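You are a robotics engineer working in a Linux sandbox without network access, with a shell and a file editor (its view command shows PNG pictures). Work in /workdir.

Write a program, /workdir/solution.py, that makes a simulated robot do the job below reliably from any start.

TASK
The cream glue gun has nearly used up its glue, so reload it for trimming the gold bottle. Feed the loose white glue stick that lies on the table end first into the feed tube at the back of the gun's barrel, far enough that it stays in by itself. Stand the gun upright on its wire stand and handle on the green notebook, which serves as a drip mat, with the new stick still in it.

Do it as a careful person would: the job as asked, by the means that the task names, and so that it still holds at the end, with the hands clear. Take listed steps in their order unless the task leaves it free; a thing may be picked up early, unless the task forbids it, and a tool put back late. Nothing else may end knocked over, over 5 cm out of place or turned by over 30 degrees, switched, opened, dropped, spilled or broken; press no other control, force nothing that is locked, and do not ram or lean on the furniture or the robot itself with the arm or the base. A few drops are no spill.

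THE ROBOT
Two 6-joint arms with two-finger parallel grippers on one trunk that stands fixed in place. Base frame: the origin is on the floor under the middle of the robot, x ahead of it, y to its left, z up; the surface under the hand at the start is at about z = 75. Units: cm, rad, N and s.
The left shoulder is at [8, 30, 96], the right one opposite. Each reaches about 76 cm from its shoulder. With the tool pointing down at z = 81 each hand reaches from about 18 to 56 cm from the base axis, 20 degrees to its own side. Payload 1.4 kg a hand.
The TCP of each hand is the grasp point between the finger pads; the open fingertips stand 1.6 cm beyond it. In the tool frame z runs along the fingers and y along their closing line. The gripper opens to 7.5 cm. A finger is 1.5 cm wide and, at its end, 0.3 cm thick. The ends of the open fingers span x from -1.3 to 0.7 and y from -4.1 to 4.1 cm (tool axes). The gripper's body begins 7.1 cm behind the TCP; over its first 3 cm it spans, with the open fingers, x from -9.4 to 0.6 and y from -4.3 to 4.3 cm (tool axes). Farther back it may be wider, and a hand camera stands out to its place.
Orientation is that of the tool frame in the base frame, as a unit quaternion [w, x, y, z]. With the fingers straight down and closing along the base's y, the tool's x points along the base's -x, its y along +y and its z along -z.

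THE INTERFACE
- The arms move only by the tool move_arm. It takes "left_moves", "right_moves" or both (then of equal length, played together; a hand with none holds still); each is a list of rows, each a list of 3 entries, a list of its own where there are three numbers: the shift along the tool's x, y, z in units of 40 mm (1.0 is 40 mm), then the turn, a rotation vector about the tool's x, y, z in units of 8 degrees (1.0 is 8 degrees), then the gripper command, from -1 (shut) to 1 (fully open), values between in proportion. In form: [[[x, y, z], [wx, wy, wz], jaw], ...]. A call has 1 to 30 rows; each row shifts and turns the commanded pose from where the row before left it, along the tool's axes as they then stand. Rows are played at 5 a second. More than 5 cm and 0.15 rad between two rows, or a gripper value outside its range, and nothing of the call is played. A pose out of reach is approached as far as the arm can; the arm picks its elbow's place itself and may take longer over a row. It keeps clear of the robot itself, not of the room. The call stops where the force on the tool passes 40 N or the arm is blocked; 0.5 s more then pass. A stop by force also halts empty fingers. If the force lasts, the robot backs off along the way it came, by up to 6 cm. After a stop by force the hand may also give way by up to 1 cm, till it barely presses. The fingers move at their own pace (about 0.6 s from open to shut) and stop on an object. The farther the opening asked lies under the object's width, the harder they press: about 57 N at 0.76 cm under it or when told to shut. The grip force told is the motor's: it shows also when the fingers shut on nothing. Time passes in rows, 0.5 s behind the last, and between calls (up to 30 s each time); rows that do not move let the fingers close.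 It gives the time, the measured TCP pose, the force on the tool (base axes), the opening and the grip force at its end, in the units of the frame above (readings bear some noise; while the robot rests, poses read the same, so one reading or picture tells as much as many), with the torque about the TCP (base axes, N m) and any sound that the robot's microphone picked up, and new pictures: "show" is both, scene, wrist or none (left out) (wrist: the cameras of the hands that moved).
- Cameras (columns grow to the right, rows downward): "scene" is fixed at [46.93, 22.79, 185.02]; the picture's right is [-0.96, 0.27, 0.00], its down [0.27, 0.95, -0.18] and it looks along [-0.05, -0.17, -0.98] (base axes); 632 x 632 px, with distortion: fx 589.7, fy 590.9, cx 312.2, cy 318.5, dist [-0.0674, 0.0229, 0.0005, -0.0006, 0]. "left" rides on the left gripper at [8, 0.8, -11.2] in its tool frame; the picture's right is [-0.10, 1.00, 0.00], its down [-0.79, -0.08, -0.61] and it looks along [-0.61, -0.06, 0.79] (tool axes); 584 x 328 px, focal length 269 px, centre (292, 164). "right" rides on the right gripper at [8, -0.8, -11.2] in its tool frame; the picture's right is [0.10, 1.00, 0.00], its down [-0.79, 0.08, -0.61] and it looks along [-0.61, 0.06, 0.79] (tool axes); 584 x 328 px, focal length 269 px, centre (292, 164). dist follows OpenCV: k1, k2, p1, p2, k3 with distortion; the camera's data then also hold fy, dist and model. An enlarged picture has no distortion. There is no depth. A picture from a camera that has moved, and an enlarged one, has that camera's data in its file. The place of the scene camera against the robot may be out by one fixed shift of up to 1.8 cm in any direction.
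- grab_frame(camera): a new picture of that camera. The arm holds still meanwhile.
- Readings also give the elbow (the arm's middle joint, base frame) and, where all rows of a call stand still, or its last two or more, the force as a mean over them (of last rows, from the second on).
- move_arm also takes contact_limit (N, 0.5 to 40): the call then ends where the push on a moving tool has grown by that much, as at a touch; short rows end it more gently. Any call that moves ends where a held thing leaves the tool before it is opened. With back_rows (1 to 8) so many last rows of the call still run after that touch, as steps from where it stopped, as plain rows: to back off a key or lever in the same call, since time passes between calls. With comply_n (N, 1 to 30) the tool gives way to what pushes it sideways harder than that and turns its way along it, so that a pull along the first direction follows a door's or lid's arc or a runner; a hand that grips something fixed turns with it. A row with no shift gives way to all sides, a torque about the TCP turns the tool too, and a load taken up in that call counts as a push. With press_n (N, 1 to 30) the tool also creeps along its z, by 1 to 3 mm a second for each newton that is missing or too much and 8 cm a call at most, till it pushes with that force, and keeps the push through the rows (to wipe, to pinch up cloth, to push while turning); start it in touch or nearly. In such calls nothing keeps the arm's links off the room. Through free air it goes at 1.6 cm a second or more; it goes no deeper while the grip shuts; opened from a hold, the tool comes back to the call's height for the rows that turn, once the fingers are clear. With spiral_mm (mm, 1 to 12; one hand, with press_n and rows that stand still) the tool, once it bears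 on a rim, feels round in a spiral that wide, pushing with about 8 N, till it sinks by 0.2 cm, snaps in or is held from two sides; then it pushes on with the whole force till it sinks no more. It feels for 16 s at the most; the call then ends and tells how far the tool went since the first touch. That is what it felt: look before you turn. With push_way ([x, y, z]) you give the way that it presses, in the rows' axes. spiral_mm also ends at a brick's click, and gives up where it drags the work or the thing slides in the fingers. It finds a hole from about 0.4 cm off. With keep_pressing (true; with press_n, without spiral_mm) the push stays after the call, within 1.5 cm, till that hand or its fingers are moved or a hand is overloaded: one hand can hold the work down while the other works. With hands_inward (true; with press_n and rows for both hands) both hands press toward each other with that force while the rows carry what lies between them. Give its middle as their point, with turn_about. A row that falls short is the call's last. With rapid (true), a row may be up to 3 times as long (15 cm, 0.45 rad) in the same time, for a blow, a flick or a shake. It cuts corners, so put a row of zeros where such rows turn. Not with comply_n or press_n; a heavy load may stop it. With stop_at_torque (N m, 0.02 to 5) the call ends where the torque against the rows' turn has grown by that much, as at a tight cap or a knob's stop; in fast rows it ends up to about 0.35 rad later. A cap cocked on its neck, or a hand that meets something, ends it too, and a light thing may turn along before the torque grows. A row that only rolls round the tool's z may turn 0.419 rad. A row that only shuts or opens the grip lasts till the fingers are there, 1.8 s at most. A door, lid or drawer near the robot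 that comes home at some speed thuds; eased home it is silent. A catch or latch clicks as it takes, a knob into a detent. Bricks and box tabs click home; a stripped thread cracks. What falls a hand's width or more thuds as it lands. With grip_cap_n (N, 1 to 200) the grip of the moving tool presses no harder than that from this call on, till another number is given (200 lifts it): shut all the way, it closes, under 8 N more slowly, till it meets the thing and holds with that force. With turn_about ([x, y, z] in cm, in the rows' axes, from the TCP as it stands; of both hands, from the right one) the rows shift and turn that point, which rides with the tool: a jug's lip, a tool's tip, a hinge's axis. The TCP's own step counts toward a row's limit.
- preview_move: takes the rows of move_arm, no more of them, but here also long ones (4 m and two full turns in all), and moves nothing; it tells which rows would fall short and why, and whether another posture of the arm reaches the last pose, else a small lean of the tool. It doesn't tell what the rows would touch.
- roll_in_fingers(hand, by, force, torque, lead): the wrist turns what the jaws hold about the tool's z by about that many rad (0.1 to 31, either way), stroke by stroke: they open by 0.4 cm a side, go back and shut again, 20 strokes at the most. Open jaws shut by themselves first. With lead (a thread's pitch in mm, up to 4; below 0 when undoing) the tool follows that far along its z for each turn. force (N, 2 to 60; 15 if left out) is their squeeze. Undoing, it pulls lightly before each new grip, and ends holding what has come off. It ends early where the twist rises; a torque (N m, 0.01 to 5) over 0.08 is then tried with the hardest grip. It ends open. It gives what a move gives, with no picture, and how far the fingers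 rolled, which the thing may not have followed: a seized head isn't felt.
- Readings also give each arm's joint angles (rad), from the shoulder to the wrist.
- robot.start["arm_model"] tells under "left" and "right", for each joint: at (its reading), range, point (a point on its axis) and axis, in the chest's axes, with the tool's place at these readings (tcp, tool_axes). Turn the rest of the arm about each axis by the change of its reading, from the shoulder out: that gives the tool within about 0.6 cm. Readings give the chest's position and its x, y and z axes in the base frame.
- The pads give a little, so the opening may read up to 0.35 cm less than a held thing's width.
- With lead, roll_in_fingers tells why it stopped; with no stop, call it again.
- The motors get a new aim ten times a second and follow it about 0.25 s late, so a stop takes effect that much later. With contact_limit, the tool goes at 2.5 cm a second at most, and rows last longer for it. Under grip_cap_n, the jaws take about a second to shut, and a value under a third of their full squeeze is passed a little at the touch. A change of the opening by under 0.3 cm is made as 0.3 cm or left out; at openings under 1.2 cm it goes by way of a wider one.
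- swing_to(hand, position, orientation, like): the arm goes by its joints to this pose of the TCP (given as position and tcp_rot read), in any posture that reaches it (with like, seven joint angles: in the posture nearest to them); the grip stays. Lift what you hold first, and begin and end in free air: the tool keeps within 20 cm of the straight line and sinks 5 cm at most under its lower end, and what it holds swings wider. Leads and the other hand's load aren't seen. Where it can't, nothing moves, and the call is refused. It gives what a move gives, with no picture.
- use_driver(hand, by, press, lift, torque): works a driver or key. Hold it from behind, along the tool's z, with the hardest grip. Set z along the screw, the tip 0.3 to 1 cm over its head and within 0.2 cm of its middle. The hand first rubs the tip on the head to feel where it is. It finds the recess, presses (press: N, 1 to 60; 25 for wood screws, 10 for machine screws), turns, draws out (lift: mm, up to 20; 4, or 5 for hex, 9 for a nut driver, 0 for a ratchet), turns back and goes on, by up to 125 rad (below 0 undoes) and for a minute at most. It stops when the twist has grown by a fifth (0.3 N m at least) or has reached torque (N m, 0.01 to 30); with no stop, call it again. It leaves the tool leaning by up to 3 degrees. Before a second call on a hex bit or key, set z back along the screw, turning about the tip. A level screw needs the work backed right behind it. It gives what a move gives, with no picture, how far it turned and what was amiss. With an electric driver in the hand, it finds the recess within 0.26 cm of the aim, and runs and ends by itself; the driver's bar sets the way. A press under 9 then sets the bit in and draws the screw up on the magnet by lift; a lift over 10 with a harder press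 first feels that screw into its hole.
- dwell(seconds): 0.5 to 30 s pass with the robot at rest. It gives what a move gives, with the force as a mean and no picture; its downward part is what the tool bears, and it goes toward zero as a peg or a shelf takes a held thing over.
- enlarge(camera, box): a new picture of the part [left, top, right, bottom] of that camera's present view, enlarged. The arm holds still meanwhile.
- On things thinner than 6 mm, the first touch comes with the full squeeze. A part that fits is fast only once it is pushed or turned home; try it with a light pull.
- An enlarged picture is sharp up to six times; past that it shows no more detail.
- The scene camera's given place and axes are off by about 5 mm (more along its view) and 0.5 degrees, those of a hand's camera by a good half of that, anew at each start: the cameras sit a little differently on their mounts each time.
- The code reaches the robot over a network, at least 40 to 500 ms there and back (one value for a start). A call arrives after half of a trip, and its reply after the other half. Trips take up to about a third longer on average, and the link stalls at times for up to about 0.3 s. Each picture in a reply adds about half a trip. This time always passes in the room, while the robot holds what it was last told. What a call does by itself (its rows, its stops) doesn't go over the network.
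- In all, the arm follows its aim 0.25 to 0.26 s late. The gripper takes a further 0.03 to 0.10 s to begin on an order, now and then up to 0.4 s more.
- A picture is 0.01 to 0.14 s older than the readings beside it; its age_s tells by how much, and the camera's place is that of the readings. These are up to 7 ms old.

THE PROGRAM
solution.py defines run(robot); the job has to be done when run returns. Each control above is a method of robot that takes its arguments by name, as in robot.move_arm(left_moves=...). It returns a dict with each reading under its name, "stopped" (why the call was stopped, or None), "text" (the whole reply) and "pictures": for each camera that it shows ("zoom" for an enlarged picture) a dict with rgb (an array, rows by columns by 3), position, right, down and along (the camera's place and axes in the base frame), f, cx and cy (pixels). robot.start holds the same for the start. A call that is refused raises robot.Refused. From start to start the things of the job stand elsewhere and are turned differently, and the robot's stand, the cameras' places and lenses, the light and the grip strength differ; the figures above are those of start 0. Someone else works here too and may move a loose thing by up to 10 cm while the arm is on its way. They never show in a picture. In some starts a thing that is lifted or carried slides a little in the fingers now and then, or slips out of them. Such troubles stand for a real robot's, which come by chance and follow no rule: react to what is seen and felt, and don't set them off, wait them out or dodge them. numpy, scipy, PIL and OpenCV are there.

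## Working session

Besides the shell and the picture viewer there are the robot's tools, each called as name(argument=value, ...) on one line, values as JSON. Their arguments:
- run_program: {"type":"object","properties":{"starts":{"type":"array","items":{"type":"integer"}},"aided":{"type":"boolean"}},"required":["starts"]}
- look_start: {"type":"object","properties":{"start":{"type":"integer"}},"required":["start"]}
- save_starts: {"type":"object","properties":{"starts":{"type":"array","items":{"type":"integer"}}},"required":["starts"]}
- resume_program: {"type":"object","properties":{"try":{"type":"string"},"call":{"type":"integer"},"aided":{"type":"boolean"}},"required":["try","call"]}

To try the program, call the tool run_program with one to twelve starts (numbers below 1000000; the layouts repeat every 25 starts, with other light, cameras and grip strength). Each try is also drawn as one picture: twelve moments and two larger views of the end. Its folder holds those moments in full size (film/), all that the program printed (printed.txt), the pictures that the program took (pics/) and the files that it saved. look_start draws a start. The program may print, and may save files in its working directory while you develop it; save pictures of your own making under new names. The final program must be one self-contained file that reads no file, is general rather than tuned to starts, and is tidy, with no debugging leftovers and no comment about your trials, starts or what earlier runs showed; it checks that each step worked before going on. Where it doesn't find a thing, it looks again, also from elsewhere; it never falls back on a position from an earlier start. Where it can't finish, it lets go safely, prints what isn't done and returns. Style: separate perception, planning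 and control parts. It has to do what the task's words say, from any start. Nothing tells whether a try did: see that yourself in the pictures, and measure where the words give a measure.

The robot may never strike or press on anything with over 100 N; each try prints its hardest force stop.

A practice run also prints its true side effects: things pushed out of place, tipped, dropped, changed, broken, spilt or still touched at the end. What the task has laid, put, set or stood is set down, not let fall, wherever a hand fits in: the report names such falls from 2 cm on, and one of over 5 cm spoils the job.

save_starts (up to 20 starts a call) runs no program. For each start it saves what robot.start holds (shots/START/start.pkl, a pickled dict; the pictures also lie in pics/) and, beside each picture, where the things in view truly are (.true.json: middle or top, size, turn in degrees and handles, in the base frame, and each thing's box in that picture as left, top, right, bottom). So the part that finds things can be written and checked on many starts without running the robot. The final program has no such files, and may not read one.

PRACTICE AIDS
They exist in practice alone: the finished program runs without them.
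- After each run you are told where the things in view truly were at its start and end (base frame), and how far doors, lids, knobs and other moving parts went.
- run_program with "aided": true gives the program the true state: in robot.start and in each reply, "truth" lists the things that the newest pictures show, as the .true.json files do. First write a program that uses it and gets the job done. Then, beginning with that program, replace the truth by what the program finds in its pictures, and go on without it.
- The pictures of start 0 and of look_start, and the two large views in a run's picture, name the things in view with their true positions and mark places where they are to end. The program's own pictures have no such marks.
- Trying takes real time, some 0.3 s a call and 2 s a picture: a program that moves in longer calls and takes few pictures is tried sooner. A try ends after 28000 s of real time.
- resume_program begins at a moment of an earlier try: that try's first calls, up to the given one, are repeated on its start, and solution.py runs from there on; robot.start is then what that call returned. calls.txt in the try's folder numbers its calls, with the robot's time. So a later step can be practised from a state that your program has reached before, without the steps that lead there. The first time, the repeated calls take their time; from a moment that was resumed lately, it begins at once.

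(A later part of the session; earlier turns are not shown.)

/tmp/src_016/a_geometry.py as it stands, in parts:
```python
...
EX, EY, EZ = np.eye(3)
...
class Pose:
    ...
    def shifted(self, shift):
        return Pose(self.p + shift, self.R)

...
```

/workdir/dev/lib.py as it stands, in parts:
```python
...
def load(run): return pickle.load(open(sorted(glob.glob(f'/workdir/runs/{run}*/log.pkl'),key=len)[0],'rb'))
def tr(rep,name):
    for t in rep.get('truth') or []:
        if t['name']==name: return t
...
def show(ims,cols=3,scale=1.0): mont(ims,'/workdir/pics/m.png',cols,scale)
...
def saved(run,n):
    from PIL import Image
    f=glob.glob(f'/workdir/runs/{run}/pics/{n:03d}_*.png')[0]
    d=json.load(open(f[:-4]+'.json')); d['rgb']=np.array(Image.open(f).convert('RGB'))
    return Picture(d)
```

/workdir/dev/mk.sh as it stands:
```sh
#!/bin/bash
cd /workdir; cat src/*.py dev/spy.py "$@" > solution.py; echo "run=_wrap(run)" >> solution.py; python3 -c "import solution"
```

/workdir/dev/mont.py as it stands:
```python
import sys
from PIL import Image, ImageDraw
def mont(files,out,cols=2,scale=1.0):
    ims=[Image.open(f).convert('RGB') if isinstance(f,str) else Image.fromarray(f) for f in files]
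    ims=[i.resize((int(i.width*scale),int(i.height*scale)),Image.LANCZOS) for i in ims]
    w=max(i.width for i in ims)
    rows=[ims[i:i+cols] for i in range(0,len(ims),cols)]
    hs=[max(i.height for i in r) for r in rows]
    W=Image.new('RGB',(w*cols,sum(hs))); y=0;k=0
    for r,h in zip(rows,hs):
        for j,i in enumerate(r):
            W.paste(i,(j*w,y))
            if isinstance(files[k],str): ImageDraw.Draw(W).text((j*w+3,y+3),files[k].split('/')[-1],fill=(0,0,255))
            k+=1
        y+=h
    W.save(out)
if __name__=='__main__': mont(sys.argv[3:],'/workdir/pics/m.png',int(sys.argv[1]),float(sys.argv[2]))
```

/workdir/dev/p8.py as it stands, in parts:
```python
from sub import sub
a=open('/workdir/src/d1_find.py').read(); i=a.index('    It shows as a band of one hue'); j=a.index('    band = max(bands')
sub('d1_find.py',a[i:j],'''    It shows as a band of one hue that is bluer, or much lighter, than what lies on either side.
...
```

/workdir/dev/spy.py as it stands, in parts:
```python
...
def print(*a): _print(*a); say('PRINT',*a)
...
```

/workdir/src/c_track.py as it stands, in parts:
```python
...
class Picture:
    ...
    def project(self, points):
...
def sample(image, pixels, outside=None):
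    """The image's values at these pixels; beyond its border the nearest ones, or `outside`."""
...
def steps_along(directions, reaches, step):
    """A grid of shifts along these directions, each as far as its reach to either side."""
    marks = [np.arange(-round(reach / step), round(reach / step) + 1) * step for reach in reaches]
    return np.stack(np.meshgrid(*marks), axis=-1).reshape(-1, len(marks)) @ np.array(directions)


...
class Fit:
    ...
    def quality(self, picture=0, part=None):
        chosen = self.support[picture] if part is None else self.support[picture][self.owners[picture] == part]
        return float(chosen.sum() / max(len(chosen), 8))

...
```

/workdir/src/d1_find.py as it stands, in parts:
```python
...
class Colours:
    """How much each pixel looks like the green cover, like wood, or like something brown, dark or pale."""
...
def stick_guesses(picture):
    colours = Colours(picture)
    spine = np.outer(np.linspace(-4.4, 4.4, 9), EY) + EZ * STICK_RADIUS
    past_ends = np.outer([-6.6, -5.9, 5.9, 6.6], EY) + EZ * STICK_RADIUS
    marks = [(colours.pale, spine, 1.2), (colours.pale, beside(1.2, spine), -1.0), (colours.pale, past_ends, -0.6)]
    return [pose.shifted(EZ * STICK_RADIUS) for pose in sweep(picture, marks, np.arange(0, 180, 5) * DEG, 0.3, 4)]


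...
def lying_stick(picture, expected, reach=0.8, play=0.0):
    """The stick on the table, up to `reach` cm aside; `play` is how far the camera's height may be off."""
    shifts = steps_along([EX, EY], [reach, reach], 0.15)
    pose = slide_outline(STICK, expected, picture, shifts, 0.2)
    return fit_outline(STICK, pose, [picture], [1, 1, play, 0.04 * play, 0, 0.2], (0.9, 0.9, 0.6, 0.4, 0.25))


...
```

View /workdir/pics/m.png

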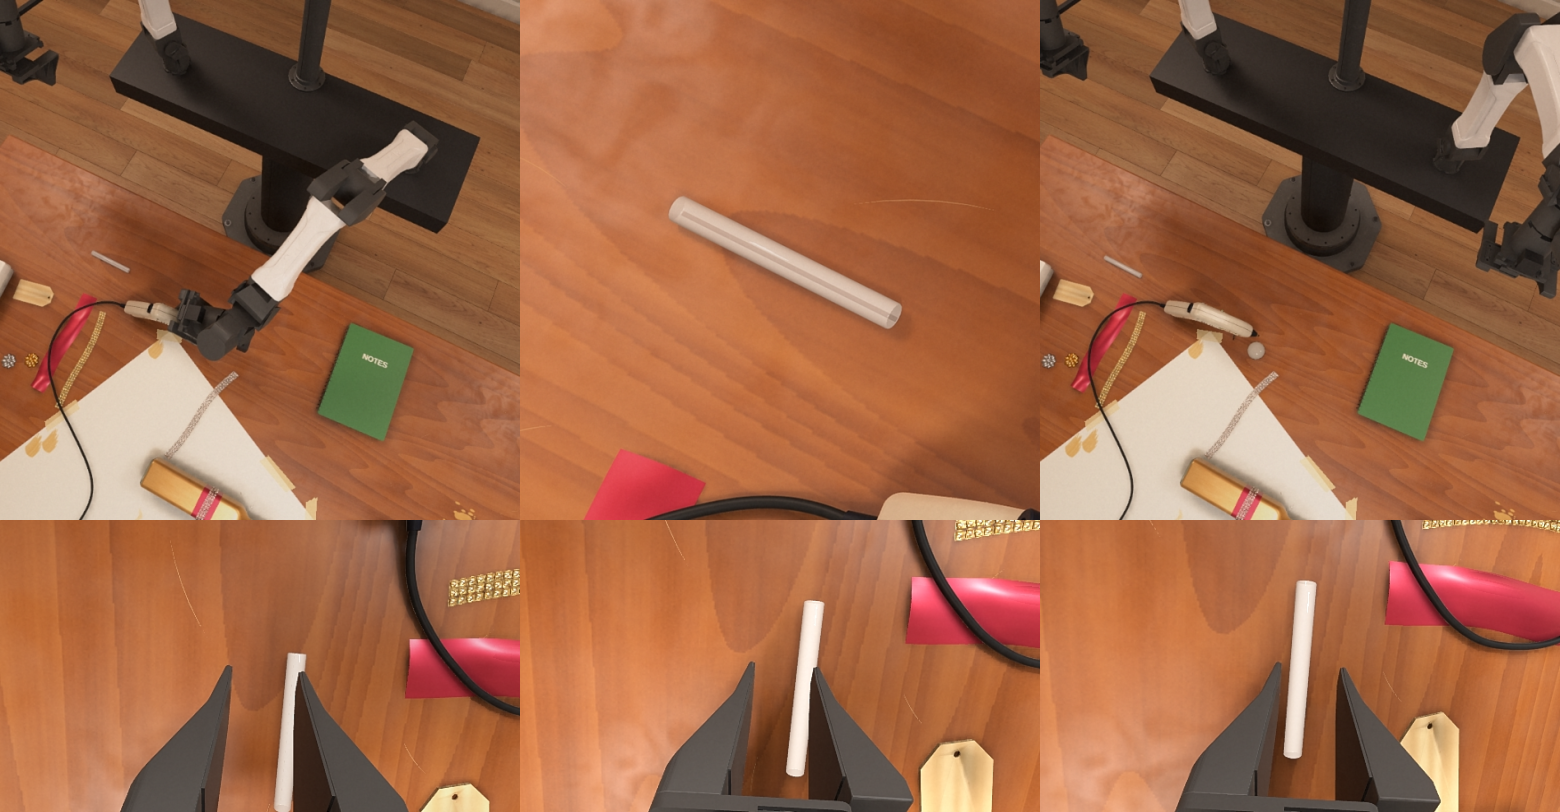

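```bash
cd /workdir/dev; export OMP_NUM_THREADS=1; cat > t50.py <<'E'
from lib import *
import os
seen={}
for f in sorted(glob.glob('/workdir/runs/*/log.pkl')):
    run=f.split('/')[-2]
    if 'start' not in run or 'from' in run or 'resum' in run: continue
    s=run.split('start')[1]
    if s in seen: continue
    try: L=pickle.load(open(f,'rb'))
    except Exception as e: continue
    first=last=None
    for n,r in L:
        if r.get('right_finger_gap',7)<2: break
        t=tr(r,'glue stick')
        if t: first=first or t; last=t
    if first:
        d=np.array(last['centre'])-first['centre']; seen[s]=d
        if np.linalg.norm(d)>1: print(run,d,round(np.linalg.norm(d),1),{k:v for k,v in last.items() if 'turn' in k or 'yaw' in k})
print(len(seen))
E
timeout 550 python3 t50.py; sed -n 820,900p ../solution.py; sed -n 575,584p ../solution.py; sed -n 623,654p ../solution.py; sed -n 713,725p ../solution.py
```

```text
016_start28 [-8.7  1.6  0.1] 8.8 {'yaw': -177.0}
016_start32 [4.6 3.3 0.1] 5.7 {'yaw': 180.0}
016_start36 [ 1.6 -6.6  0.1] 6.8 {'yaw': 0.0}
018_start50 [6.1 4.6 0.1] 7.6 {'yaw': 0.0}
018_start51 [-1.  -5.   0.1] 5.1 {'yaw': 0.0}
018_start55 [-3.1 -5.7  0.1] 6.5 {'yaw': 175.0}
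018_start57 [-3.2  4.2  0.1] 5.3 {'yaw': -178.0}
018_start58 [-2.  -6.8  0.1] 7.1 {'yaw': 0.0}
018_start59 [-9.   1.6  0.1] 9.1 {'yaw': -177.0}
028_start81 [-0.9  9.   0.1] 9.0 {'yaw': 0.0}
028_start83 [-7.5  4.5  0.1] 8.7 {'yaw': 3.0}
028_start87 [ 4.  -4.6  0.1] 6.1 {'yaw': 180.0}
034_start126 [-6.9  1.1  0.1] 7.0 {'yaw': -177.0}
034_start217 [-8.5 -2.6  0.1] 8.9 {'yaw': 155.0}
034_start244 [5.2 4.6 0.1] 6.9 {'yaw': 0.0}
034_start255 [5.5 8.1 0.1] 9.8 {'yaw': -171.0}
036_start263 [-1.3 -6.5  0.1] 6.6 {'yaw': 0.0}
036_start273 [5.7 8.3 0.1] 10.1 {'yaw': -169.0}
76
class Eyes:
    """Finds the things of the job, and looks again where one does not show."""

    def __init__(self, cameras):
        self.cameras = cameras

    def _search(self, name, guesses, confirm):
        for camera in self.cameras.viewpoints():
            for guess in guesses(self.cameras.whole(camera)):
                pose = confirm(guess, camera)
                if pose is not None:
                    return pose
        raise Trouble(f"the {name} is nowhere to be seen")

    def find_gun(self):
        def ranked(picture):
            fits = [gun_from_above(picture, guess, 2.0, parts=ANY_GUN)
                    for posture in (STANDING, *FALLEN) for guess in gun_guesses(picture, posture)]
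            return [fit.pose for fit in sorted(fits, key=Fit.evidence, reverse=True)[:2]]

        return self._search("glue gun", ranked, self.gun_at)

    def find_stick(self):
        return self._search("glue stick", stick_guesses, self.stick_at)

    def find_book(self):
        return self._search("notebook", book_guesses, self.book_at)

    def find_free_spots(self, gun, near):
        """Spots on the table for the gun, at most a hand's width from this place."""
        spots = np.array([*near(GUN_HOLD)[:2], TABLE_Z]) + steps_along([EX, EY], [10, 10], 5)
        return barest(self.cameras.whole("scene"), spots, gun)

    def gun_at(self, expected, camera="scene"):
        """The gun at rest, if it is about there."""
        picture = self.cameras.close_up(camera, expected(GUN_ENDS), 4)
        fit = gun_from_above(picture, expected, 2.0, 8 * DEG, 3.9 * DEG * stands(expected), ANY_GUN)
        return fit.pose if fit.quality() > 0.35 and fit.quality(part=GUN.index(COLLAR)) > 0.4 else None

    def stick_at(self, expected, camera="scene"):
        """The lying stick, if it is about there."""
        near = camera != "scene"
        picture = self.cameras.close_up(camera, expected([STICK_TIP, -STICK_TIP]), 3.5)
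        fit = lying_stick(picture, expected, 3.0 if near else 1.0, 1.0 if near else 0.0)
        return fit.pose if fit.quality() > 0.55 and is_plain_rod(picture, fit.pose) else None

    def book_at(self, expected, camera):
        """The notebook, if it is about there."""
        return lying_book(self.cameras.close_up(camera, expected(BOOK[0].points), 3), expected)

    def follow_book(self, book):
        """The notebook, last seen there. The arm may hide it, so it is sought anew only if it shows to have moved."""
        picture = self.cameras.close_up("scene", book(BOOK[0].points), 3)
        _, against = cover_evidence(picture, book)
        return lying_book(picture, book) or (book if against < 6 else self.find_book())

    def gun_ahead(self, side, expected, reach):
        """The gun as the hand that comes to take it sees it."""
        picture = self.cameras.close_up(side, expected([MOUTH + EZ, NOZZLE, *FEET]), 3)
        fit = gun_from_hand(picture, expected, reach)
        return fit.pose if fit.quality() > 0.3 else None

    def view_of_held_stick(self, hand, held):
        """The hand's picture of the stick in its fingers, in the tool's axes."""
        picture = self.cameras.close_up(hand.side, (hand.pose @ held)([[0, 0, 0], STICK_TIP]), 2.5)
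        return picture.moved(hand.pose.inverse())

    def held_gun(self, expected, grip, least_evidence):
        """The gun in the hand, if enough of it shows. Its tilt shows well only while it is about upright."""
        picture = self.cameras.close_up("scene", expected(GUN_ENDS), 6)
        parts, lean = ANY_GUN + [grip.hand], 12.1 * DEG * stands(expected)
        fit = gun_from_above(picture, expected, 3.0, 0, 0.32 * lean, parts)
        if fit.quality() < 0.6:
            fit = max(fit, gun_from_above(picture, expected, 4.0, 8 * DEG, lean, parts), key=Fit.evidence)
        return fit.pose if fit.quality() > 0.33 and fit.evidence() > least_evidence else None

    def stick_depth(self, gun):
        """How deep the stick sits in the gun, if it does."""
        picture = self.cameras.close_up("scene", (gun @ TUBE)([[0, 0, 0], -2 * STICK_TIP]), 3)
        return depth_in_tube(picture, fit_outline([COLLAR], gun, [picture], [0.3, 0.3, 0, 0, 0, 0], (0.4, 0.2)).pose)



def stick_guesses(picture):
    colours = Colours(picture)
    spine = np.outer(np.linspace(-4.4, 4.4, 9), EY) + EZ * STICK_RADIUS
    past_ends = np.outer([-6.6, -5.9, 5.9, 6.6], EY) + EZ * STICK_RADIUS
    marks = [(colours.pale, spine, 1.2), (colours.pale, beside(1.2, spine), -1.0), (colours.pale, past_ends, -0.6)]
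    return [pose.shifted(EZ * STICK_RADIUS) for pose in sweep(picture, marks, np.arange(0, 180, 5) * DEG, 0.3, 4)]


def lying_stick(picture, expected, reach=0.8, play=0.0):
    """The stick on the table, up to `reach` cm aside; `play` is how far the camera's height may be off."""
    shifts = steps_along([EX, EY], [reach, reach], 0.15)
    pose = slide_outline(STICK, expected, picture, shifts, 0.2)
    return fit_outline(STICK, pose, [picture], [1, 1, play, 0.04 * play, 0, 0.2], (0.9, 0.9, 0.6, 0.4, 0.25))


def slide_to_tip(stick, pictures):
    """The stick shifted along itself, to where these pictures show its two sides to end in a face."""
    shifts = steps_along([stick.R[:, 1]], [1.2], 0.04)
    score = np.zeros(len(shifts))
    for picture in pictures:
        rim = Outline(STICK, stick, picture, 0.2)
        behind = STICK_HALF - rim.places[:, 1]
        face, sides = behind < 1e-3, (behind >= 1e-3) & (behind < 1)
        if face.any():
            here, beyond = (rim.edges_met(stick, shifts + ahead * stick.R[:, 1], 0.08) for ahead in (0, 1.2))
            score += here[face].sum(axis=0) + 0.5 * (here - beyond)[sides].sum(axis=0)
    return stick.shifted(shifts[score.argmax()])


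def is_plain_rod(picture, stick):
    """Whether what lies there is pale and smooth all along, and no longer or wider than the stick."""
    spine = np.outer(np.linspace(-4.3, 4.3, 60), EY)
    pixels = picture.project(stick(np.array([spine + EX * x for x in (-0.3, 0, 0.3)])))
    roughness = np.median(np.abs(np.diff(tones(sample(picture.rgb, pixels))[..., 0], axis=1)))
    pale = Colours(picture).pale.astype(np.float32)
    beyond = sample(pale, picture.project(stick(np.outer([-6, 6], EY))))
    flanks = sample(pale, picture.project(stick(np.array([spine - 1.3 * EX, spine + 1.3 * EX])))).mean(axis=1)
    return roughness < 0.035 and sample(pale, pixels).mean() > 0.6 and beyond.min() < 0.5 and flanks.max() < 0.55


def barest(picture, spots, gun):
    """Those of these spots that have the least round them but wood and the gun itself."""
    brown, eye = Colours(picture).brown.astype(np.float32), gun.inverse()(picture.pose.p)

    def clutter(spot):
        points = spot + steps_along([EX, EY], [13, 13], 1)
        own = np.any([part.hides(eye, gun.inverse()(points), 1.0) for part in ANY_GUN], axis=0)
        return np.mean(~own & (sample(brown, picture.project(points)) < 0.5))

    shares = np.array([clutter(spot) for spot in spots])
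    return spots[shares < shares.min() + 0.03]
```

```bash
cd /workdir/dev; cat spy.py; cat faults.py | head -70; cat ev.py | head -50; sed -n 150,256p ../solution.py; sed -n 300,326p ../solution.py; sed -n 519,533p ../solution.py
```

```text
# ---- development only: log every reply ----
import pickle as _pk, traceback as _tb
np.set_printoptions(precision=2,suppress=True,linewidth=200)
LOG=[]; TAG=['']; TRUTH={}; LINES=[]
def say(*a): LINES.append(f'[{len(LOG)-1}] '+' '.join(str(round(float(x),2)) if isinstance(x,(float,np.floating)) else str(x) for x in a))
class Spy:
    def __init__(s,r):
        s._r=r; s.start=r.start; s.Refused=r.Refused; s._note('start',r.start)
    def _note(s,n,rep):
        LOG.append((TAG[0] or n,rep)); TAG[0]=''
        for t in rep.get('truth') or []: TRUTH[t['name']]=t
        if rep.get('stopped'): say('STOPPED',rep['stopped'])
        for l in rep.get('text','').split('\n'):
            if 'out of reach' in l or 'sound' in l or 'heard' in l: say('TEXT',l)
    def __getattr__(s,n):
        def f(**kw):
            rep=getattr(s._r,n)(**kw); s._note(n+':'+kw.get('camera',''),rep); return rep
        return f
_note0=Hand.note
def _note(self,reading,aim):
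    ok=_note0(self,reading,aim); LOG[-1][1]['_aim_'+self.side]=(self.aim.p,self.aim.R); return ok
Hand.note=_note
def tdepth():
    s=TRUTH.get('glue stick'); tb=TRUTH.get('glue gun feed tube')
    if not s or not tb: return None
    if s['centre'][2]<0: return 9.99
    return float(9-np.linalg.norm(np.array(s['centre'])-np.array(tb['top'])))
_print=print
def print(*a): _print(*a); say('PRINT',*a)
def gt():
    t=TRUTH.get('glue gun'); return t and (t['centre'],t['yaw']+90,t['tilt'])
def tag(t): TAG[0]=t
def _wrap(fn):
    def run(robot):
        try: fn(Spy(robot))
        except Exception: print(_tb.format_exc()[-900:])
        finally:
            _pk.dump(LOG,open('log.pkl','wb')); open('log.txt','w').write('\n'.join(LINES)+'\n')
    return run

# ---- development only: inject faults to exercise the recovery ----
BOOKS=[(54.6,34.2),(55.2,37.8),(45.8,27.0),(47.3,25.0),(65.1,27.7),(42.1,24.2),(60.3,31.1),(47.5,31.4),(56.6,24.5),(58.6,32.6),(56,29),(58.3,33.6),(49,37.8)]
def once(cls,name,fn):
    old=getattr(cls,name)
    def new(self,*a,**k):
        setattr(cls,name,old); say('FAULT',name); return fn(self,old,*a,**k)
    setattr(cls,name,new)
def drop(hand): hand.set_opening(min(hand.gap+2.5,7.5)); hand.set_opening(0)
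def f_mid(share,h):
    def fn(s,old,place):
        tool=s.tool_for(place); a=s.hand.aim
        s.hand.move(s.hand.model.in_reach(Pose([*a.p[:2],tool.p[2]+22],a.R)),2)
        s.hand.move(s.hand.model.in_reach(s.hand.aim.toward(tool.shifted(22*EZ),share)),2)
        s.hand.move(s.hand.aim.shifted((h-22)*EZ),2); drop(s.hand); s.check_hold()
    once(GunHand,'carry_to',fn)
def topple(s,way):
    s.hand.rise(8,2); s.hand.move(s.hand.aim.turned(s.gun.R[:,1]*way*0.45)); drop(s.hand); s.check_hold()
def f_topple(way): once(GunHand,'lift',lambda s,old:topple(s,way))
def f_topple_first(way): once(GunHand,'take',lambda s,old,*a:(old(s,*a),topple(s,way)))
def f_stick_way():
    def fn(s,old,*a,**k): drop(s.hand); return old(s,*a,**k)
    once(FeedGauge,'measure',fn)
def f_stick_lift(): once(StickHand,'_line_up',lambda s,old,*a:(drop(s.hand),old(s,*a))[1])
def f_stick_mouth(): once(StickHand,'_line_up',lambda s,old,*a:(old(s,*a),drop(s.hand)))
def f_short(d):
    def fn(s,old,*a):
        s.FEED_DEPTH=d; old(s,*a); del s.FEED_DEPTH
    once(StickHand,'push',fn)
def f_book(*d):
    def fn(s,old):
        once(Eyes,'find_book',lambda e,o:o(e).shifted([*d,0])); return old(s)
    once(Job,'stand_gun',fn)
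def f_gun(*d): once(Eyes,'find_gun',lambda e,o:o(e).shifted([*d,0]))
def f_slide(when,along,pitch):
    def fn(s,old,*a,**k):
        if when=='first': s.held=s.held@Pose(EY*along,turn(EX*pitch*DEG)); return old(s,*a,**k)
        old(s,*a); g=s.gauge; g.held=g.held@Pose(EY*along,turn(EX*pitch*DEG))
    once(FeedGauge,'measure',fn) if when=='first' else once(StickHand,'_line_up',fn)
def f_abort(d):
    def fn(s,old,*a):
        s.FEED_DEPTH=d; old(s,*a); del s.FEED_DEPTH; raise Trouble('injected')
    once(StickHand,'push',fn)
def run(robot):
    b=TRUTH['notebook']['centre']; k=int(np.argmin([np.hypot(b[0]-x,b[1]-y) for x,y in BOOKS]))
    _print('fault',PLAN[k]); exec(PLAN[k]); Job(robot).run()
from lib import *
import os
def ev(d):
    L=pickle.load(open(d+'/log.pkl','rb'))
    first={};last={}
    for n,r in L:
        for t in r.get('truth') or []:
            first.setdefault(t['name'],t); last[t['name']]=t
    log=open(d+'/log.txt').read().split('\n'); pr=open(d+'/printed.txt').read().strip().replace('\n',' | ')
    T=[r['time_s'] for n,r in L if 'time_s' in r][-1]
    out=f"{os.path.basename(d)} {len(L)}c {T:.0f}s"
    if 'glue gun' in last:
        g,b,s,tb=(last[k] for k in('glue gun','notebook','glue stick','glue gun feed tube'))
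        ds=[9-np.linalg.norm(np.array(tr(r,'glue stick')['centre'])-np.array(tr(r,'glue gun feed tube')['top'])) for n,r in L[-25:] if tr(r,'glue stick') and tr(r,'glue gun feed tube')]
        gun=Pose.level(*g['centre'][:2],g['centre'][2]-6.4,(g['yaw']+90)*DEG)@Pose([0,-2.33,0])
        book=Pose.level(*b['centre'],(b['yaw']+(90 if b['size'][0]>b['size'][1] else 0))*DEG)
        out+=f" depth {np.mean(ds) if ds[-1]>-100 else 99:.2f} tilt {g['tilt']} z {g['centre'][2]} feet {room_on_book(book,gun(FEET)):.1f} noz {room_on_book(book,gun(NOZZLE)):.1f} yaw {g['yaw']+90:.0f} stand {last['wire stand']['now']}"
        mv=[]
        for k in first:
            if 'centre' in first[k] and not any(w in k for w in('glue gun','wire stand','heat switch','loaded')) and k!='glue stick':
                dd=np.linalg.norm(np.array(first[k]['centre'])-last[k]['centre'])
                ck=[c for c in first[k] if 'corner' in c]
                if ck:
                    ang=lambda t:np.arctan2(*(np.array(t[ck[0]])[[2,3]].mean(0)-np.array(t[ck[0]])[[0,1]].mean(0))[1::-1])/DEG
                    da=wrapped(ang(last[k])-ang(first[k]),360)
                else: da=wrapped(last[k].get('yaw',0)-first[k].get('yaw',0),360)
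                if dd>0.7 or abs(da)>4: mv.append(f"{k.split()[0][:6]}.{k.split()[-1][:6]} {dd:.1f}/{da:.0f}")
        out+=' moved: '+', '.join(mv)
    print(out+('\n     '+pr if pr else ''))
for a in sys.argv[1:]:
    for d in sorted(glob.glob(f'/workdir/runs/{a}*'),key=lambda d:int(d.split('start')[1])): ev(d)
    return (top + low) / 2 + np.outer(across, EX * half_width) + np.outer(up, (top - low) / 2)


# The gun's own axes, as it stands: y toward the nozzle, z up, the origin under the tube's mouth.
TUBE = Pose([0.0, 0.0, 11.96], turn(-31 * DEG * EX))      # at the mouth, with y down the bore
MOUTH, BORE = TUBE.p, TUBE.R[:, 1]
BORE_DEPTH = 4.0
NOZZLE = MOUTH + 16.6 * BORE
GUN_HOLD = np.array([0.0, 4.6, 9.0])      # on the barrel, clear of trigger, switch and stand
GUN_ENDS = np.array([[0.0, -9.6, 0.8], MOUTH, NOZZLE])
FEET = np.array([[-2.7, 8.75, 0], [2.7, 8.75, 0], [-1.0, -5.6, 0], [1.0, -5.6, 0]])
COLLAR = Part("black", [ring(MOUTH, BORE, 1.01), ring(MOUTH + 0.48 * BORE, turn(0.17 * EX) @ BORE, 1.05)])
BARREL = Part("cream", [rib(*section, 0.51) for section in (
    (0.85, 12.5, 0.05, 10.85, 1.07), (2.05, 13.06, 0.45, 9.65, 1.67), (4.8, 11.25, 2.8, 7.95, 1.8),
    (8.0, 9.9, 5.7, 6.2, 1.62), (11.25, 7.9, 8.75, 3.95, 1.5), (12.5, 6.2, 10.4, 2.85, 1.42),
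    (12.9, 5.35, 11.8, 3.55, 1.08))])
HANDLE = Part("cream", [rib(*section, 0.42) for section in (
    (-7.95, 2.5, -5.65, 0.15, 1.14), (-7.8, 2.97, -5.15, 0.17, 1.48), (-4.27, 6.6, -2.0, 3.3, 1.53),
    (1.35, 10.9, 3.25, 7.8, 1.5))])
NOZZLE_SLEEVE = Part("black", [ring(MOUTH + 14.65 * BORE, BORE, 0.9), ring(MOUTH + 16.1 * BORE, BORE, 0.45)])
CORD_SLEEVE = Part("black", [ring([0, -7.5, 1.15], [0, 1, 0.2], 0.5), ring([0, -9.6, 0.75], [0, 1, 0.2], 0.36)])
TRIGGER = Part("black", [(x, y, z) for x in (-0.6, 0.6)
                         for y, z in ((-1.2, 3.9), (0, 2.8), (1.5, 2.2), (2.7, 2.15), (3.2, 6.6), (1.5, 6.2))])
STAND_BAR = Part("black", [(x, y, z) for x in (-2.5, 2.5) for y in (8.65, 8.85) for z in (0.02, 0.22)])
GUN = [COLLAR, BARREL, HANDLE, NOZZLE_SLEEVE, CORD_SLEEVE, TRIGGER, STAND_BAR]

# How the gun can rest on level ground, with its middle over the origin.
STANDING = Pose([0, -2.4, 0])
FALLEN = [Pose([6 * side, -2.4, 2.2], turn(0.02 * EX) @ turn(-93 * DEG * side * EY)) for side in (1, -1)]


def stands(gun):
    return gun.tilt < 45 * DEG


def underside(gun):
    """The height of the gun's lowest point."""
    return min(gun(part.points)[:, 2].min() for part in GUN)


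def at_rest(gun, ground):
    """The gun as it would settle on ground of this height."""
    posture = max([STANDING, *FALLEN], key=lambda pose: pose.R[2] @ gun.R[2])
    return Pose.level(*(gun @ posture.inverse()).p[:2], ground, gun.yaw) @ posture


# The stick's own axes: y along it, toward the end that goes in first.
STICK_HALF, STICK_RADIUS = 5.0, 0.55
STICK_TIP = EY * STICK_HALF
STICK = [Part("white", [ring(end * STICK_TIP, EY, STICK_RADIUS) for end in (-1, 1)])]

# The held stick in three stretches. The first is hidden neither by the hand nor by the tube's mouth.
HELD_STICK = [Part("white", [ring(y * EY, EY, STICK_RADIUS) for y in stretch])
              for stretch in ((2.6, 4.5), (4.5, STICK_HALF), (-STICK_HALF, 2.6))]

# The gun as it shows whether or not a stick stands out of its tube.
ANY_GUN = GUN + [Part(None, [ring(MOUTH - out * BORE, BORE, STICK_RADIUS) for out in (0, 6.5)])]

# The notebook's own axes: y along it, the origin in the middle of its cover.
BOOK_HALF = np.array([7.3, 10.5])
BOOK_HEIGHT = 1.3
BOOK = [Part("green", np.array(list(product((-1, 1), (-1, 1), (-1, 0)))) * [*BOOK_HALF, BOOK_HEIGHT])]


def gripper_points(opening):
    """Points on the fingers and the body of a gripper, in the tool's axes."""
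    half = opening / 2
    edges = [np.linspace([tip, side * (half + 0.4), 1.6], [root, side * (half + 2.2), -7.0], 7)
             for side in (-1, 1) for tip, root in ((0.7, 0.0), (-1.3, -7.5))]
    body = [(x, y, z) for x in np.linspace(-9.4, 0.6, 6) for y in np.linspace(-4.5, 4.5, 5) for z in (-7.1, -10, -13)]
    return np.vstack([*edges, body])


CAMERA_POINTS = np.array([(x, y, z) for x in (3, 6, 10) for y in (-2.5, 0, 2.5) for z in (-13, -10)])
WRIST_POINTS = np.array([(x, y, -21) for x in (-10, 0) for y in (-3.5, 3.5)])


@dataclass
class GunGrip:
    """A way to hold the gun, in the gun's axes."""

    tool: Pose
    width: float            # of what the fingers shut on
    opening: float          # of the fingers as they come and go
    way_in: np.ndarray      # points to where the hand comes from
    way_out: np.ndarray     # takes the open fingers off the gun
    most_swing: float       # how far askew the hand may come; the gun turns by that as it is gripped

    @property
    def hand(self):
        return Part(None, [self.tool(gripper_points(self.width)), self.tool(WRIST_POINTS)])


# From over the nozzle of the standing gun, with a finger on either side of the barrel.
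TOP_GRIP = GunGrip(Pose(GUN_HOLD, axes_from([0, -np.sin(65 * DEG), -np.cos(65 * DEG)], EY)), 3.45, 7.5,
                   np.array([0, 1, 0.25]), np.array([0, 2.7, 9.3]), 30 * DEG)

# The bare stretches of barrel and handle, with y toward their free ends, and how thick they are.
BARE_BARREL = TUBE @ Pose([0, 9.6, 0.2]), 4.8
BARE_HANDLE = Pose([0, -4.5, 3.5], turn(-135 * DEG * EX)), 3.9


def side_grip(gun, stretch, lean, roll):
    """Across a stretch of the fallen gun from above, leaning toward its free end and rolled round it."""
    (middle, width), side = stretch, np.sign(gun.R[2, 0])
    tool = middle @ Pose(0.6 * side * EX, turn(-side * roll * EY) @ turn(side * lean * EZ) @ axes_from(-side * EX, EY))
    return GunGrip(tool, width, width + 2, -tool.R[:, 2], -7 * tool.R[:, 2], 8 * DEG)

def sample(image, pixels, outside=None):
    """The image's values at these pixels; beyond its border the nearest ones, or `outside`."""
    flat = np.asarray(pixels, np.float32).reshape(-1, 2)
    count, width = len(flat), 1024
    grid = np.zeros((count // width + 1, width, 2), np.float32)
    grid.reshape(-1, 2)[:count] = np.clip(flat, -9, 9999)
    mode = cv2.BORDER_REPLICATE if outside is None else cv2.BORDER_CONSTANT
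    values = cv2.remap(image, grid, None, cv2.INTER_LINEAR, borderMode=mode, borderValue=outside or 0)
    return values.reshape(-1, *image.shape[2:])[:count].reshape(*pixels.shape[:-1], *image.shape[2:])


def ramp(value, low, high):
    return np.clip((value - low) / (high - low), 0, 1)


def tones(rgb):
    """Log brightness, green against red, and blue against red."""
    logs = np.log(np.asarray(rgb, np.float32) + 12)
    return np.stack([logs.mean(axis=-1), logs[..., 1] - logs[..., 0], logs[..., 2] - logs[..., 0]], axis=-1)


def greenness(tone):
    """Near 1 for the cover's green, also where warm light or a sheen makes it pale."""
    green, blue = tone[..., 1], tone[..., 2]
    return ramp(np.min([green + 0.05, green - 0.5 * blue, green - blue], axis=0), 0.07, 0.14)

class Colours:
    """How much each pixel looks like the green cover, like wood, or like something brown, dark or pale."""

    def __init__(self, picture):
        tone = tones(cv2.GaussianBlur(picture.rgb.astype(np.float32), (0, 0), 0.7))
        brown = (tone[..., 1] < -0.2) & (tone[..., 2] < tone[..., 1] - 0.12)
        off = tone - np.median(tone[brown] if brown.mean() > 0.02 else tone.reshape(-1, 3), axis=0)
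        self.green = greenness(tone)
        self.brown = ramp(off[..., 1], 0.25, 0.15) * brown
        self.wood = ramp(off[..., 1], 0.12, 0.06) * brown
        self.dark = ramp(off[..., 0], -0.1, -0.45)
        self.pale = (ramp(off[..., 1], 0.1, 0.25) * ramp(off[..., 2], 0.25, 0.45) * ramp(off[..., 0], -0.1, 0.15)
                     * (1 - self.green))
```

```bash
cd /workdir; export OMP_NUM_THREADS=1; python3 - <<'E'
p='src/d1_find.py'; s=open(p).read()
s=s.replace('''def is_plain_rod(picture, stick):''','''def cord_beside(picture, stick):
    """How much of the place where a finger comes down beside the stick is taken up by the black cord."""
    colours = Colours(picture)
    black = (colours.dark * (1 - colours.brown)).astype(np.float32)
    places = np.array([steps_along([EX, EY], [0.5, 1.5], 0.1) + side * 1.3 * EX for side in (-1, 1)])
    return sample(black, picture.project(stick(places))).mean(axis=1).max()


def is_plain_rod(picture, stick):''')
open(p,'w').write(s)
E
cd dev; cat > t51.py <<'E'
from lib import *
import os
out=[]
for d in sorted(glob.glob('/workdir/runs/03[0-8]_start*')+glob.glob('/workdir/runs/02[6-9]_start*')):
    run=os.path.basename(d)
    fs=sorted(glob.glob(d+'/pics/*_zoom.json'))
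    k=0
    for f in fs[:16]:
        n=int(os.path.basename(f)[:3]); j=json.load(open(f))
        if j['position'][2]<130 or not os.path.exists(f'{d}/pics/{n-1:03d}_scene.png') or n<9: continue
        p=saved(run,n)
        for g in stick_guesses(p)[:1]:
            fit=lying_stick(p,g,1.0)
            if fit.quality()>.55 and is_plain_rod(p,fit.pose):
                s=fit.pose
                # the same measure with the stick imagined farther out, across the cord
                sweepv=max(cord_beside(p,s.shifted(np.array([dx,2,0]))) for dx in (5.5,6,6.5,7))
                out.append((cord_beside(p,s),run,n,s.p,sweepv))
out.sort(key=lambda o:-o[0])
print(len(out))
for o in out[:14]: print(o)
v=np.array([o[4] for o in out]); print(np.percentile(v,[0,5,10,20,30,50,90]))
pickle.dump(out,open('cord.pkl','wb'))
E
timeout 560 python3 t51.py; sh mk.sh dev/none.py
```

```text
rod 0.7581711 1.0 [0. 0.] [0. 0.]
rod 0.4901886 1.0 [0. 0.] [0. 0.]
rod 0.43826103 1.0 [0. 0.] [0. 0.]
rod 0.7570267 1.0 [0. 0.] [0. 0.]
rod 0.85344315 1.0 [0. 0.] [0. 0.]
rod 0.6180763 1.0 [0. 0.] [0. 0.]
rod 0.5967617 1.0 [0. 0.] [0. 0.]
rod 0.34184456 1.0 [0. 0.] [0. 0.]
rod 0.36616325 1.0 [0. 0.] [0. 0.]
rod 0.42405128 1.0 [0. 0.] [0. 0.]
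rod 0.395298 1.0 [0. 0.] [0. 0.]
rod 0.36091805 1.0 [0. 0.] [0. 0.]
rod 0.30293465 1.0 [0. 0.] [0. 0.]
rod 0.28891563 1.0 [0. 0.] [0. 0.]
rod 0.2735138 1.0 [0. 0.] [0. 0.]
rod 0.25348663 1.0 [0. 0.] [0. 0.]
rod 0.29850006 1.0 [0. 0.] [0. 0.]
rod 0.90675354 1.0 [0. 0.] [0. 0.]
rod 0.8609295 1.0 [0. 0.] [0. 0.]
rod 0.90084076 1.0 [0. 0.] [0. 0.]
rod 0.78516006 1.0 [0. 0.] [0. 0.]
rod 0.40225983 1.0 [0. 0.] [0. 0.]
rod 0.391531 1.0 [0. 0.] [0. 0.]
rod 0.3993988 1.0 [0. 0.] [0. 0.]
rod 0.71811676 1.0 [0. 0.] [0. 0.]
rod 0.8342266 1.0 [0. 0.] [0. 0.]
rod 0.6599426 1.0 [0. 0.] [0. 0.]
rod 0.6495476 1.0 [0. 0.] [0. 0.]
rod 0.3361702 1.0 [0. 0.] [0. 0.]
rod 0.33445358 1.0 [0. 0.] [0. 0.]
rod 0.33111572 1.0 [0. 0.] [0. 0.]
rod 0.6906986 1.0 [0. 0.] [0. 0.]
rod 0.6202698 1.0 [0. 0.] [0. 0.]
rod 0.50053596 1.0 [0. 0.] [0. 0.]
rod 0.45657158 1.0 [0. 0.] [0. 0.]
rod 0.4643917 1.0 [0. 0.] [0. 0.]
rod 0.6240845 1.0 [0. 0.] [0. 0.]
rod 1.0077953 1.0 [0. 0.] [0. 0.]
rod 0.58994293 1.0 [0. 0.] [0. 0.]
rod 0.34017563 1.0 [0. 0.] [0. 0.]
rod 0.37035942 1.0 [0. 0.] [0. 0.]
rod 0.34265518 1.0 [0. 0.] [0. 0.]
rod 0.3273487 1.0 [0. 0.] [0. 0.]
rod 0.5084038 1.0 [0. 0.] [0. 0.]
rod 0.5769253 1.0 [0. 0.] [0. 0.]
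rod 0.440979 1.0 [0. 1.] [0. 0.]
rod 1.1257648 1.0 [0. 0.] [0. 0.]
rod 1.5331745 1.0 [0. 0.] [0. 0.]
rod 0.79598427 1.0 [0. 0.] [0. 0.]
rod 0.6365776 1.0 [0. 0.] [0. 0.]
rod 0.6588459 1.0 [0. 0.] [0. 0.]
rod 0.6046295 1.0 [0. 0.] [0. 0.]
rod 0.76732635 1.0 [0. 0.] [0. 0.]
rod 0.7734299 1.0 [0. 0.] [0. 0.]
rod 0.53863525 1.0 [0. 0.] [0. 0.]
rod 0.55565834 1.0 [0. 0.] [0. 0.]
rod 0.6532192 1.0 [0. 0.] [0. 0.]
rod 0.51488876 1.0 [0. 0.] [0. 0.]
rod 0.91195107 1.0 [0. 0.] [0. 0.]
rod 0.8969307 1.0 [0. 0.] [0. 0.]
rod 0.6023407 1.0 [0. 0.] [0. 0.]
rod 0.6101608 1.0 [0. 0.] [0. 0.]
rod 0.65693855 1.0 [0. 0.] [0. 0.]
rod 0.46787262 1.0 [0. 0.] [0. 0.]
rod 0.4541874 1.0 [0. 0.] [0. 0.]
rod 0.50792694 1.0 [0. 0.] [0. 0.]
rod 0.5309105 1.0 [0. 0.] [0. 0.]
rod 0.26955605 1.0 [0. 0.] [0. 0.]
rod 0.26154518 1.0 [0. 0.] [0. 0.]
rod 0.24571419 1.0 [0. 0.] [0. 0.]
rod 0.34999847 1.0 [0. 0.] [0. 0.]
rod 0.43268204 1.0 [0. 0.] [0. 0.]
rod 0.7329941 1.0 [0. 0.] [0. 0.]
rod 0.87299347 1.0 [0. 0.] [0. 0.]
rod 0.7095337 1.0 [0. 1.] [0.   0.02]
rod 0.40755272 1.0 [0. 0.] [0. 0.]
rod 0.39749146 1.0 [0. 0.] [0. 0.]
rod 0.25253296 1.0 [0. 0.] [0. 0.]
rod 0.37665367 1.0 [0. 0.] [0. 0.]
rod 0.2506256 1.0 [0. 0.] [0.   0.12]
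rod 0.25019646 1.0 [0. 0.] [0. 0.]
rod 0.6728649 1.0 [0. 0.] [0. 0.]
rod 0.68535805 1.0 [0. 0.] [0. 0.]
rod 0.27103424 1.0 [0. 0.] [0. 0.]
rod 0.2790928 1.0 [0. 0.] [0. 0.]
rod 0.33640862 1.0 [0. 0.] [0. 0.]
rod 0.335598 1.0 [0. 0.] [0. 0.]
rod 0.45199394 1.0 [0. 0.] [0. 0.]
rod 0.47221184 1.0 [0. 0.] [0. 0.]
rod 0.4433632 1.0 [0. 0.] [0. 0.]
rod 0.5801201 1.0 [0. 0.] [0. 0.]
rod 0.5042076 1.0 [0. 0.] [0. 0.]
rod 0.5408764 1.0 [0. 0.] [0. 0.]
rod 0.5273819 1.0 [0. 0.] [0. 0.]
rod 0.34427643 1.0 [0. 0.] [0. 0.]
rod 0.43611526 1.0 [0. 0.] [0. 0.]
rod 0.25253296 1.0 [0. 0.] [0. 0.]
rod 0.25019646 1.0 [0. 0.] [0. 0.]
rod 0.8098602 1.0 [0. 0.] [0. 0.]
rod 1.0145187 1.0 [0. 0.] [0. 0.]
rod 0.73366165 1.0 [0. 0.] [0. 0.]
rod 0.88267326 1.0 [0. 0.] [0. 0.]
rod 0.40855408 1.0 [0. 0.] [0. 0.]
rod 0.4205227 1.0 [0. 0.] [0. 0.]
rod 0.28147697 1.0 [0. 0.] [0. 0.]
rod 0.27503967 1.0 [0. 0.] [0. 0.]
rod 0.26025772 1.0 [0. 0.] [0. 0.]
rod 0.26216507 1.0 [0. 0.] [0. 0.]
rod 0.27599335 1.0 [0. 0.] [0. 0.]
rod 0.27770996 1.0 [0. 0.] [0. 0.]
rod 0.6144047 1.0 [0. 0.] [0. 0.]
rod 0.64697266 1.0 [0. 0.] [0. 0.]
rod 0.71377754 1.0 [0. 0.] [0. 0.]
rod 0.6825447 1.0 [0. 0.] [0. 0.]
rod 0.8099079 1.0 [0. 0.] [0. 0.]
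rod 0.955534 1.0 [0. 0.] [0. 0.]
rod 0.52428246 1.0 [0. 0.] [0. 0.]
rod 0.5270481 1.0 [0. 0.] [0. 0.]
rod 0.40454865 1.0 [0. 0.] [0. 0.]
rod 0.89349747 1.0 [0. 0.] [0. 0.]
rod 0.86803436 1.0 [0. 0.] [0. 0.]
rod 0.7624626 1.0 [0. 0.] [0. 0.]
rod 0.26712418 1.0 [0. 0.] [0. 0.]
rod 0.2767563 1.0 [0. 0.] [0. 0.]
rod 0.8646488 1.0 [0. 0.] [0. 0.]
rod 0.73719025 1.0 [0. 0.] [0. 0.]
rod 0.14333725 1.0 [0. 0.] [0. 0.]
rod 0.26726723 1.0 [0. 0.] [0. 0.]
rod 0.5441189 1.0 [0. 0.] [0. 0.]
rod 0.54426193 1.0 [0. 0.] [0. 0.]
rod 0.5429745 1.0 [0. 0.] [0. 0.]
rod 0.38547516 1.0 [0. 0.] [0. 0.]
rod 0.38318634 1.0 [0. 0.] [0. 0.]
rod 0.40035248 1.0 [0. 0.] [0. 0.]
rod 0.49467087 1.0 [0. 0.] [0. 0.]
rod 0.41098595 1.0 [0. 0.] [0.   0.28]
rod 0.299263 1.0 [0. 0.] [0. 0.]
rod 0.3025055 1.0 [0. 0.] [0. 0.]
rod 0.29153824 1.0 [0. 0.] [0. 0.]
rod 0.59132576 1.0 [0. 0.] [0. 0.]
rod 0.5894184 1.0 [0. 0.] [0. 0.]
rod 0.55971146 1.0 [0. 0.] [0. 0.]
rod 0.55947304 1.0 [0. 0.] [0. 0.]
rod 0.56734085 1.0 [0. 0.] [0. 0.]
rod 0.44026375 1.0 [0. 0.] [0. 0.]
rod 0.44035912 1.0 [0. 0.] [0. 0.]
rod 0.5804062 1.0 [0. 0.] [0. 0.]
rod 0.4582882 1.0 [0. 0.] [0. 0.]
rod 0.26631355 1.0 [0. 0.] [0. 0.]
rod 0.26831627 1.0 [0. 0.] [0. 0.]
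rod 0.46901703 1.0 [0. 0.] [0. 0.]
rod 0.48279762 1.0 [0. 0.] [0. 0.]
rod 0.43144226 1.0 [0. 0.] [0. 0.]
rod 0.79841614 1.0 [0. 0.] [0. 0.]
rod 0.8000374 1.0 [0. 0.] [0. 0.]
rod 0.41675568 1.0 [0. 0.] [0. 0.]
rod 0.42471886 1.0 [0. 0.] [0. 0.]
rod 0.25920868 1.0 [0. 0.] [0. 0.]
rod 0.25806427 1.0 [0. 0.] [0. 0.]
rod 0.13360977 1.0 [0. 0.] [0. 0.]
rod 0.44937134 1.0 [0. 0.] [0. 0.]
rod 0.46215057 1.0 [0. 0.] [0. 0.]
rod 1.0734081 1.0 [0. 0.] [0. 0.]
rod 0.86221695 1.0 [0. 0.] [0. 0.]
rod 0.58026314 1.0 [0. 0.] [0. 0.]
rod 0.47798157 1.0 [0. 0.] [0. 0.]
rod 0.34236908 1.0 [0. 0.] [0. 0.]
rod 0.34251213 1.0 [0. 0.] [0. 0.]
rod 0.3036976 1.0 [0. 0.] [0. 0.]
rod 0.69003105 1.0 [0. 0.] [0. 0.]
rod 0.66161156 1.0 [0. 0.] [0. 0.]
rod 0.2644062 1.0 [0. 0.] [0. 0.]
rod 0.26159286 1.0 [0. 0.] [0. 0.]
rod 0.56262016 1.0 [0. 0.] [0. 0.]
rod 0.545311 1.0 [0. 0.] [0. 0.]
rod 0.5035877 1.0 [0. 0.] [0. 0.]
rod 0.49214363 1.0 [0. 0.] [0. 0.]
rod 0.4776001 1.0 [0. 0.] [0. 0.]
rod 0.56114197 1.0 [0. 0.] [0. 0.]
rod 0.5870819 1.0 [0. 0.] [0. 0.]
rod 0.5460739 1.0 [0. 0.] [0. 0.]
rod 0.5832672 1.0 [0. 0.] [0. 0.]
rod 0.66833496 1.0 [0. 0.] [0. 0.]
rod 0.6492615 1.0 [0. 0.] [0. 0.]
rod 0.28824806 1.0 [0. 0.] [0. 0.]
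rod 0.2966404 1.0 [0. 0.] [0. 0.]
rod 0.303936 0.99772644 [0. 0.] [0.   0.37]
rod 0.36005974 1.0 [0. 0.] [0. 0.]
rod 0.37264824 1.0 [0. 0.] [0. 0.]
rod 0.6709099 1.0 [0. 0.] [0. 0.]
rod 0.6116867 1.0 [0. 0.] [0. 0.]
rod 0.28424263 1.0 [0. 0.] [0. 0.]
rod 0.30651093 1.0 [0. 0.] [0. 0.]
rod 0.29115677 1.0 [0. 0.] [0.   0.07]
rod 0.26259422 1.0 [0. 0.] [0. 0.]
rod 0.26364326 1.0 [0. 0.] [0. 0.]
196
(np.float32(0.46524152), '038_start419', 46, array([ 55.84, -13.21,  75.55]), np.float32(0.0))
(np.float32(0.45882386), '036_start273', 46, array([ 56.14, -12.78,  75.55]), np.float32(0.0))
(np.float32(0.44076273), '034_start255', 42, array([ 50.08, -19.7 ,  75.55]), np.float32(0.0))
(np.float32(0.35253713), '029_start22', 40, array([ 55.9 , -23.21,  75.55]), np.float32(9.450148e-05))
(np.float32(0.05581569), '034_start244', 45, array([ 55.71, -17.22,  75.55]), np.float32(1.54625e-05))
(np.float32(0.0), '027_start51', 192, array([ 46.1 , -12.37,  75.55]), np.float32(9.822141e-05))
(np.float32(0.0), '027_start51', 195, array([ 46.1 , -12.38,  75.55]), np.float32(0.0))
(np.float32(0.0), '027_start51', 198, array([ 46.1 , -12.38,  75.55]), np.float32(0.0))
(np.float32(0.0), '028_start79', 10, array([ 54.49, -28.04,  75.55]), np.float32(0.21383826))
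(np.float32(0.0), '028_start79', 32, array([ 54.49, -28.05,  75.55]), np.float32(0.0))
(np.float32(0.0), '028_start80', 10, array([ 45.04, -28.32,  75.55]), np.float32(0.030269343))
(np.float32(0.0), '028_start80', 30, array([ 45.04, -28.32,  75.55]), np.float32(0.072243296))
(np.float32(0.0), '028_start81', 10, array([ 54.06, -27.12,  75.55]), np.float32(0.008414146))
(np.float32(0.0), '028_start81', 35, array([ 54.06, -27.12,  75.55]), np.float32(0.0))
[0.   0.   0.   0.   0.15 0.21 0.28]
```

```bash
cd /workdir/dev; export OMP_NUM_THREADS=1; python3 ev.py 036_start273 034_start255 029_start22 034_start244 | cut -c1-330; python3 - <<'E' | grep -v "^rod"
from lib import *
import os
for run in ('036_start273','034_start255','029_start22'):
    L=load(run); print(run,[(i,r['right_finger_gap']) for i,(n,r) in enumerate(L) if n.startswith('move') and 'right_finger_gap' in r and r['right_finger_gap']<2.5][:8])
g=[];mx=[]
for d in glob.glob('/workdir/runs/03[3-6]_start*/log.pkl')+glob.glob('/workdir/runs/028_start*/log.pkl'):
    L=pickle.load(open(d,'rb')); v=[r['right_finger_gap'] for n,r in L if r.get('right_finger_gap',9)<2.5]
    if v: g.append(v[0]); mx.append(max(v))
print(np.sort(g)); print(np.sort(mx)[-10:])
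ims=[]
for r,n in (('036_start273',46),('034_start255',42),('029_start22',40),('034_start244',45)):
    ims.append(cv2.resize(saved(r,n).rgb,(380,380),interpolation=cv2.INTER_AREA))
show(ims,4)
E
```

```text
036_start273 188c 268s depth 3.65 tilt 0 z 82.7 feet 2.1 noz 0.6 yaw 85 stand -0.0 moved: red.ribbon 3.4/2, gold.strip 0.9/3
     Trouble: the glue gun has slipped out of the fingers. | Done: the stick is 3.6 cm deep in the gun, which stands on the notebook.
034_start255 137c 178s depth 3.85 tilt 0 z 82.7 feet 1.9 noz 1.0 yaw 129 stand 0.5 moved: red.ribbon 1.4/-2, gold.strip 0.8/2
     Done: the stick is 4.1 cm deep in the gun, which stands on the notebook.
036_start273 [(53, 0.0), (70, 0.99), (71, 0.99), (73, 0.99), (74, 0.99), (75, 0.99), (78, 0.99), (79, 0.99)]
034_start255 [(48, 0.0), (65, 0.99), (66, 0.99), (67, 0.99), (68, 0.99), (69, 0.99), (70, 0.99), (73, 0.99)]Traceback (most recent call last):
  File "/workdir/dev/ev.py", line 31, in <module>
    for d in sorted(glob.glob(f'/workdir/runs/{a}*'),key=lambda d:int(d.split('start')[1])): ev(d)
                                                                                             ~~^^^
  File "/workdir/dev/ev.py", line 4, in ev
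    L=pickle.load(open(d+'/log.pkl','rb'))
                  ~~~~^^^^^^^^^^^^^^^^^^^
FileNotFoundError: [Errno 2] No such file or directory: '/workdir/runs/029_start22/log.pkl'
Traceback (most recent call last):
  File "<stdin>", line 4, in <module>
  File "/workdir/dev/lib.py", line 13, in load
    def load(run): return pickle.load(open(sorted(glob.glob(f'/workdir/runs/{run}*/log.pkl'),key=len)[0],'rb'))
                                           ~~~~~~~~~~~~~~~~~~~~~~~~~~~~~~~~~~~~~~~~~~~~~~~~~~~~~~~~~~^^^
IndexError: list index out of range
```

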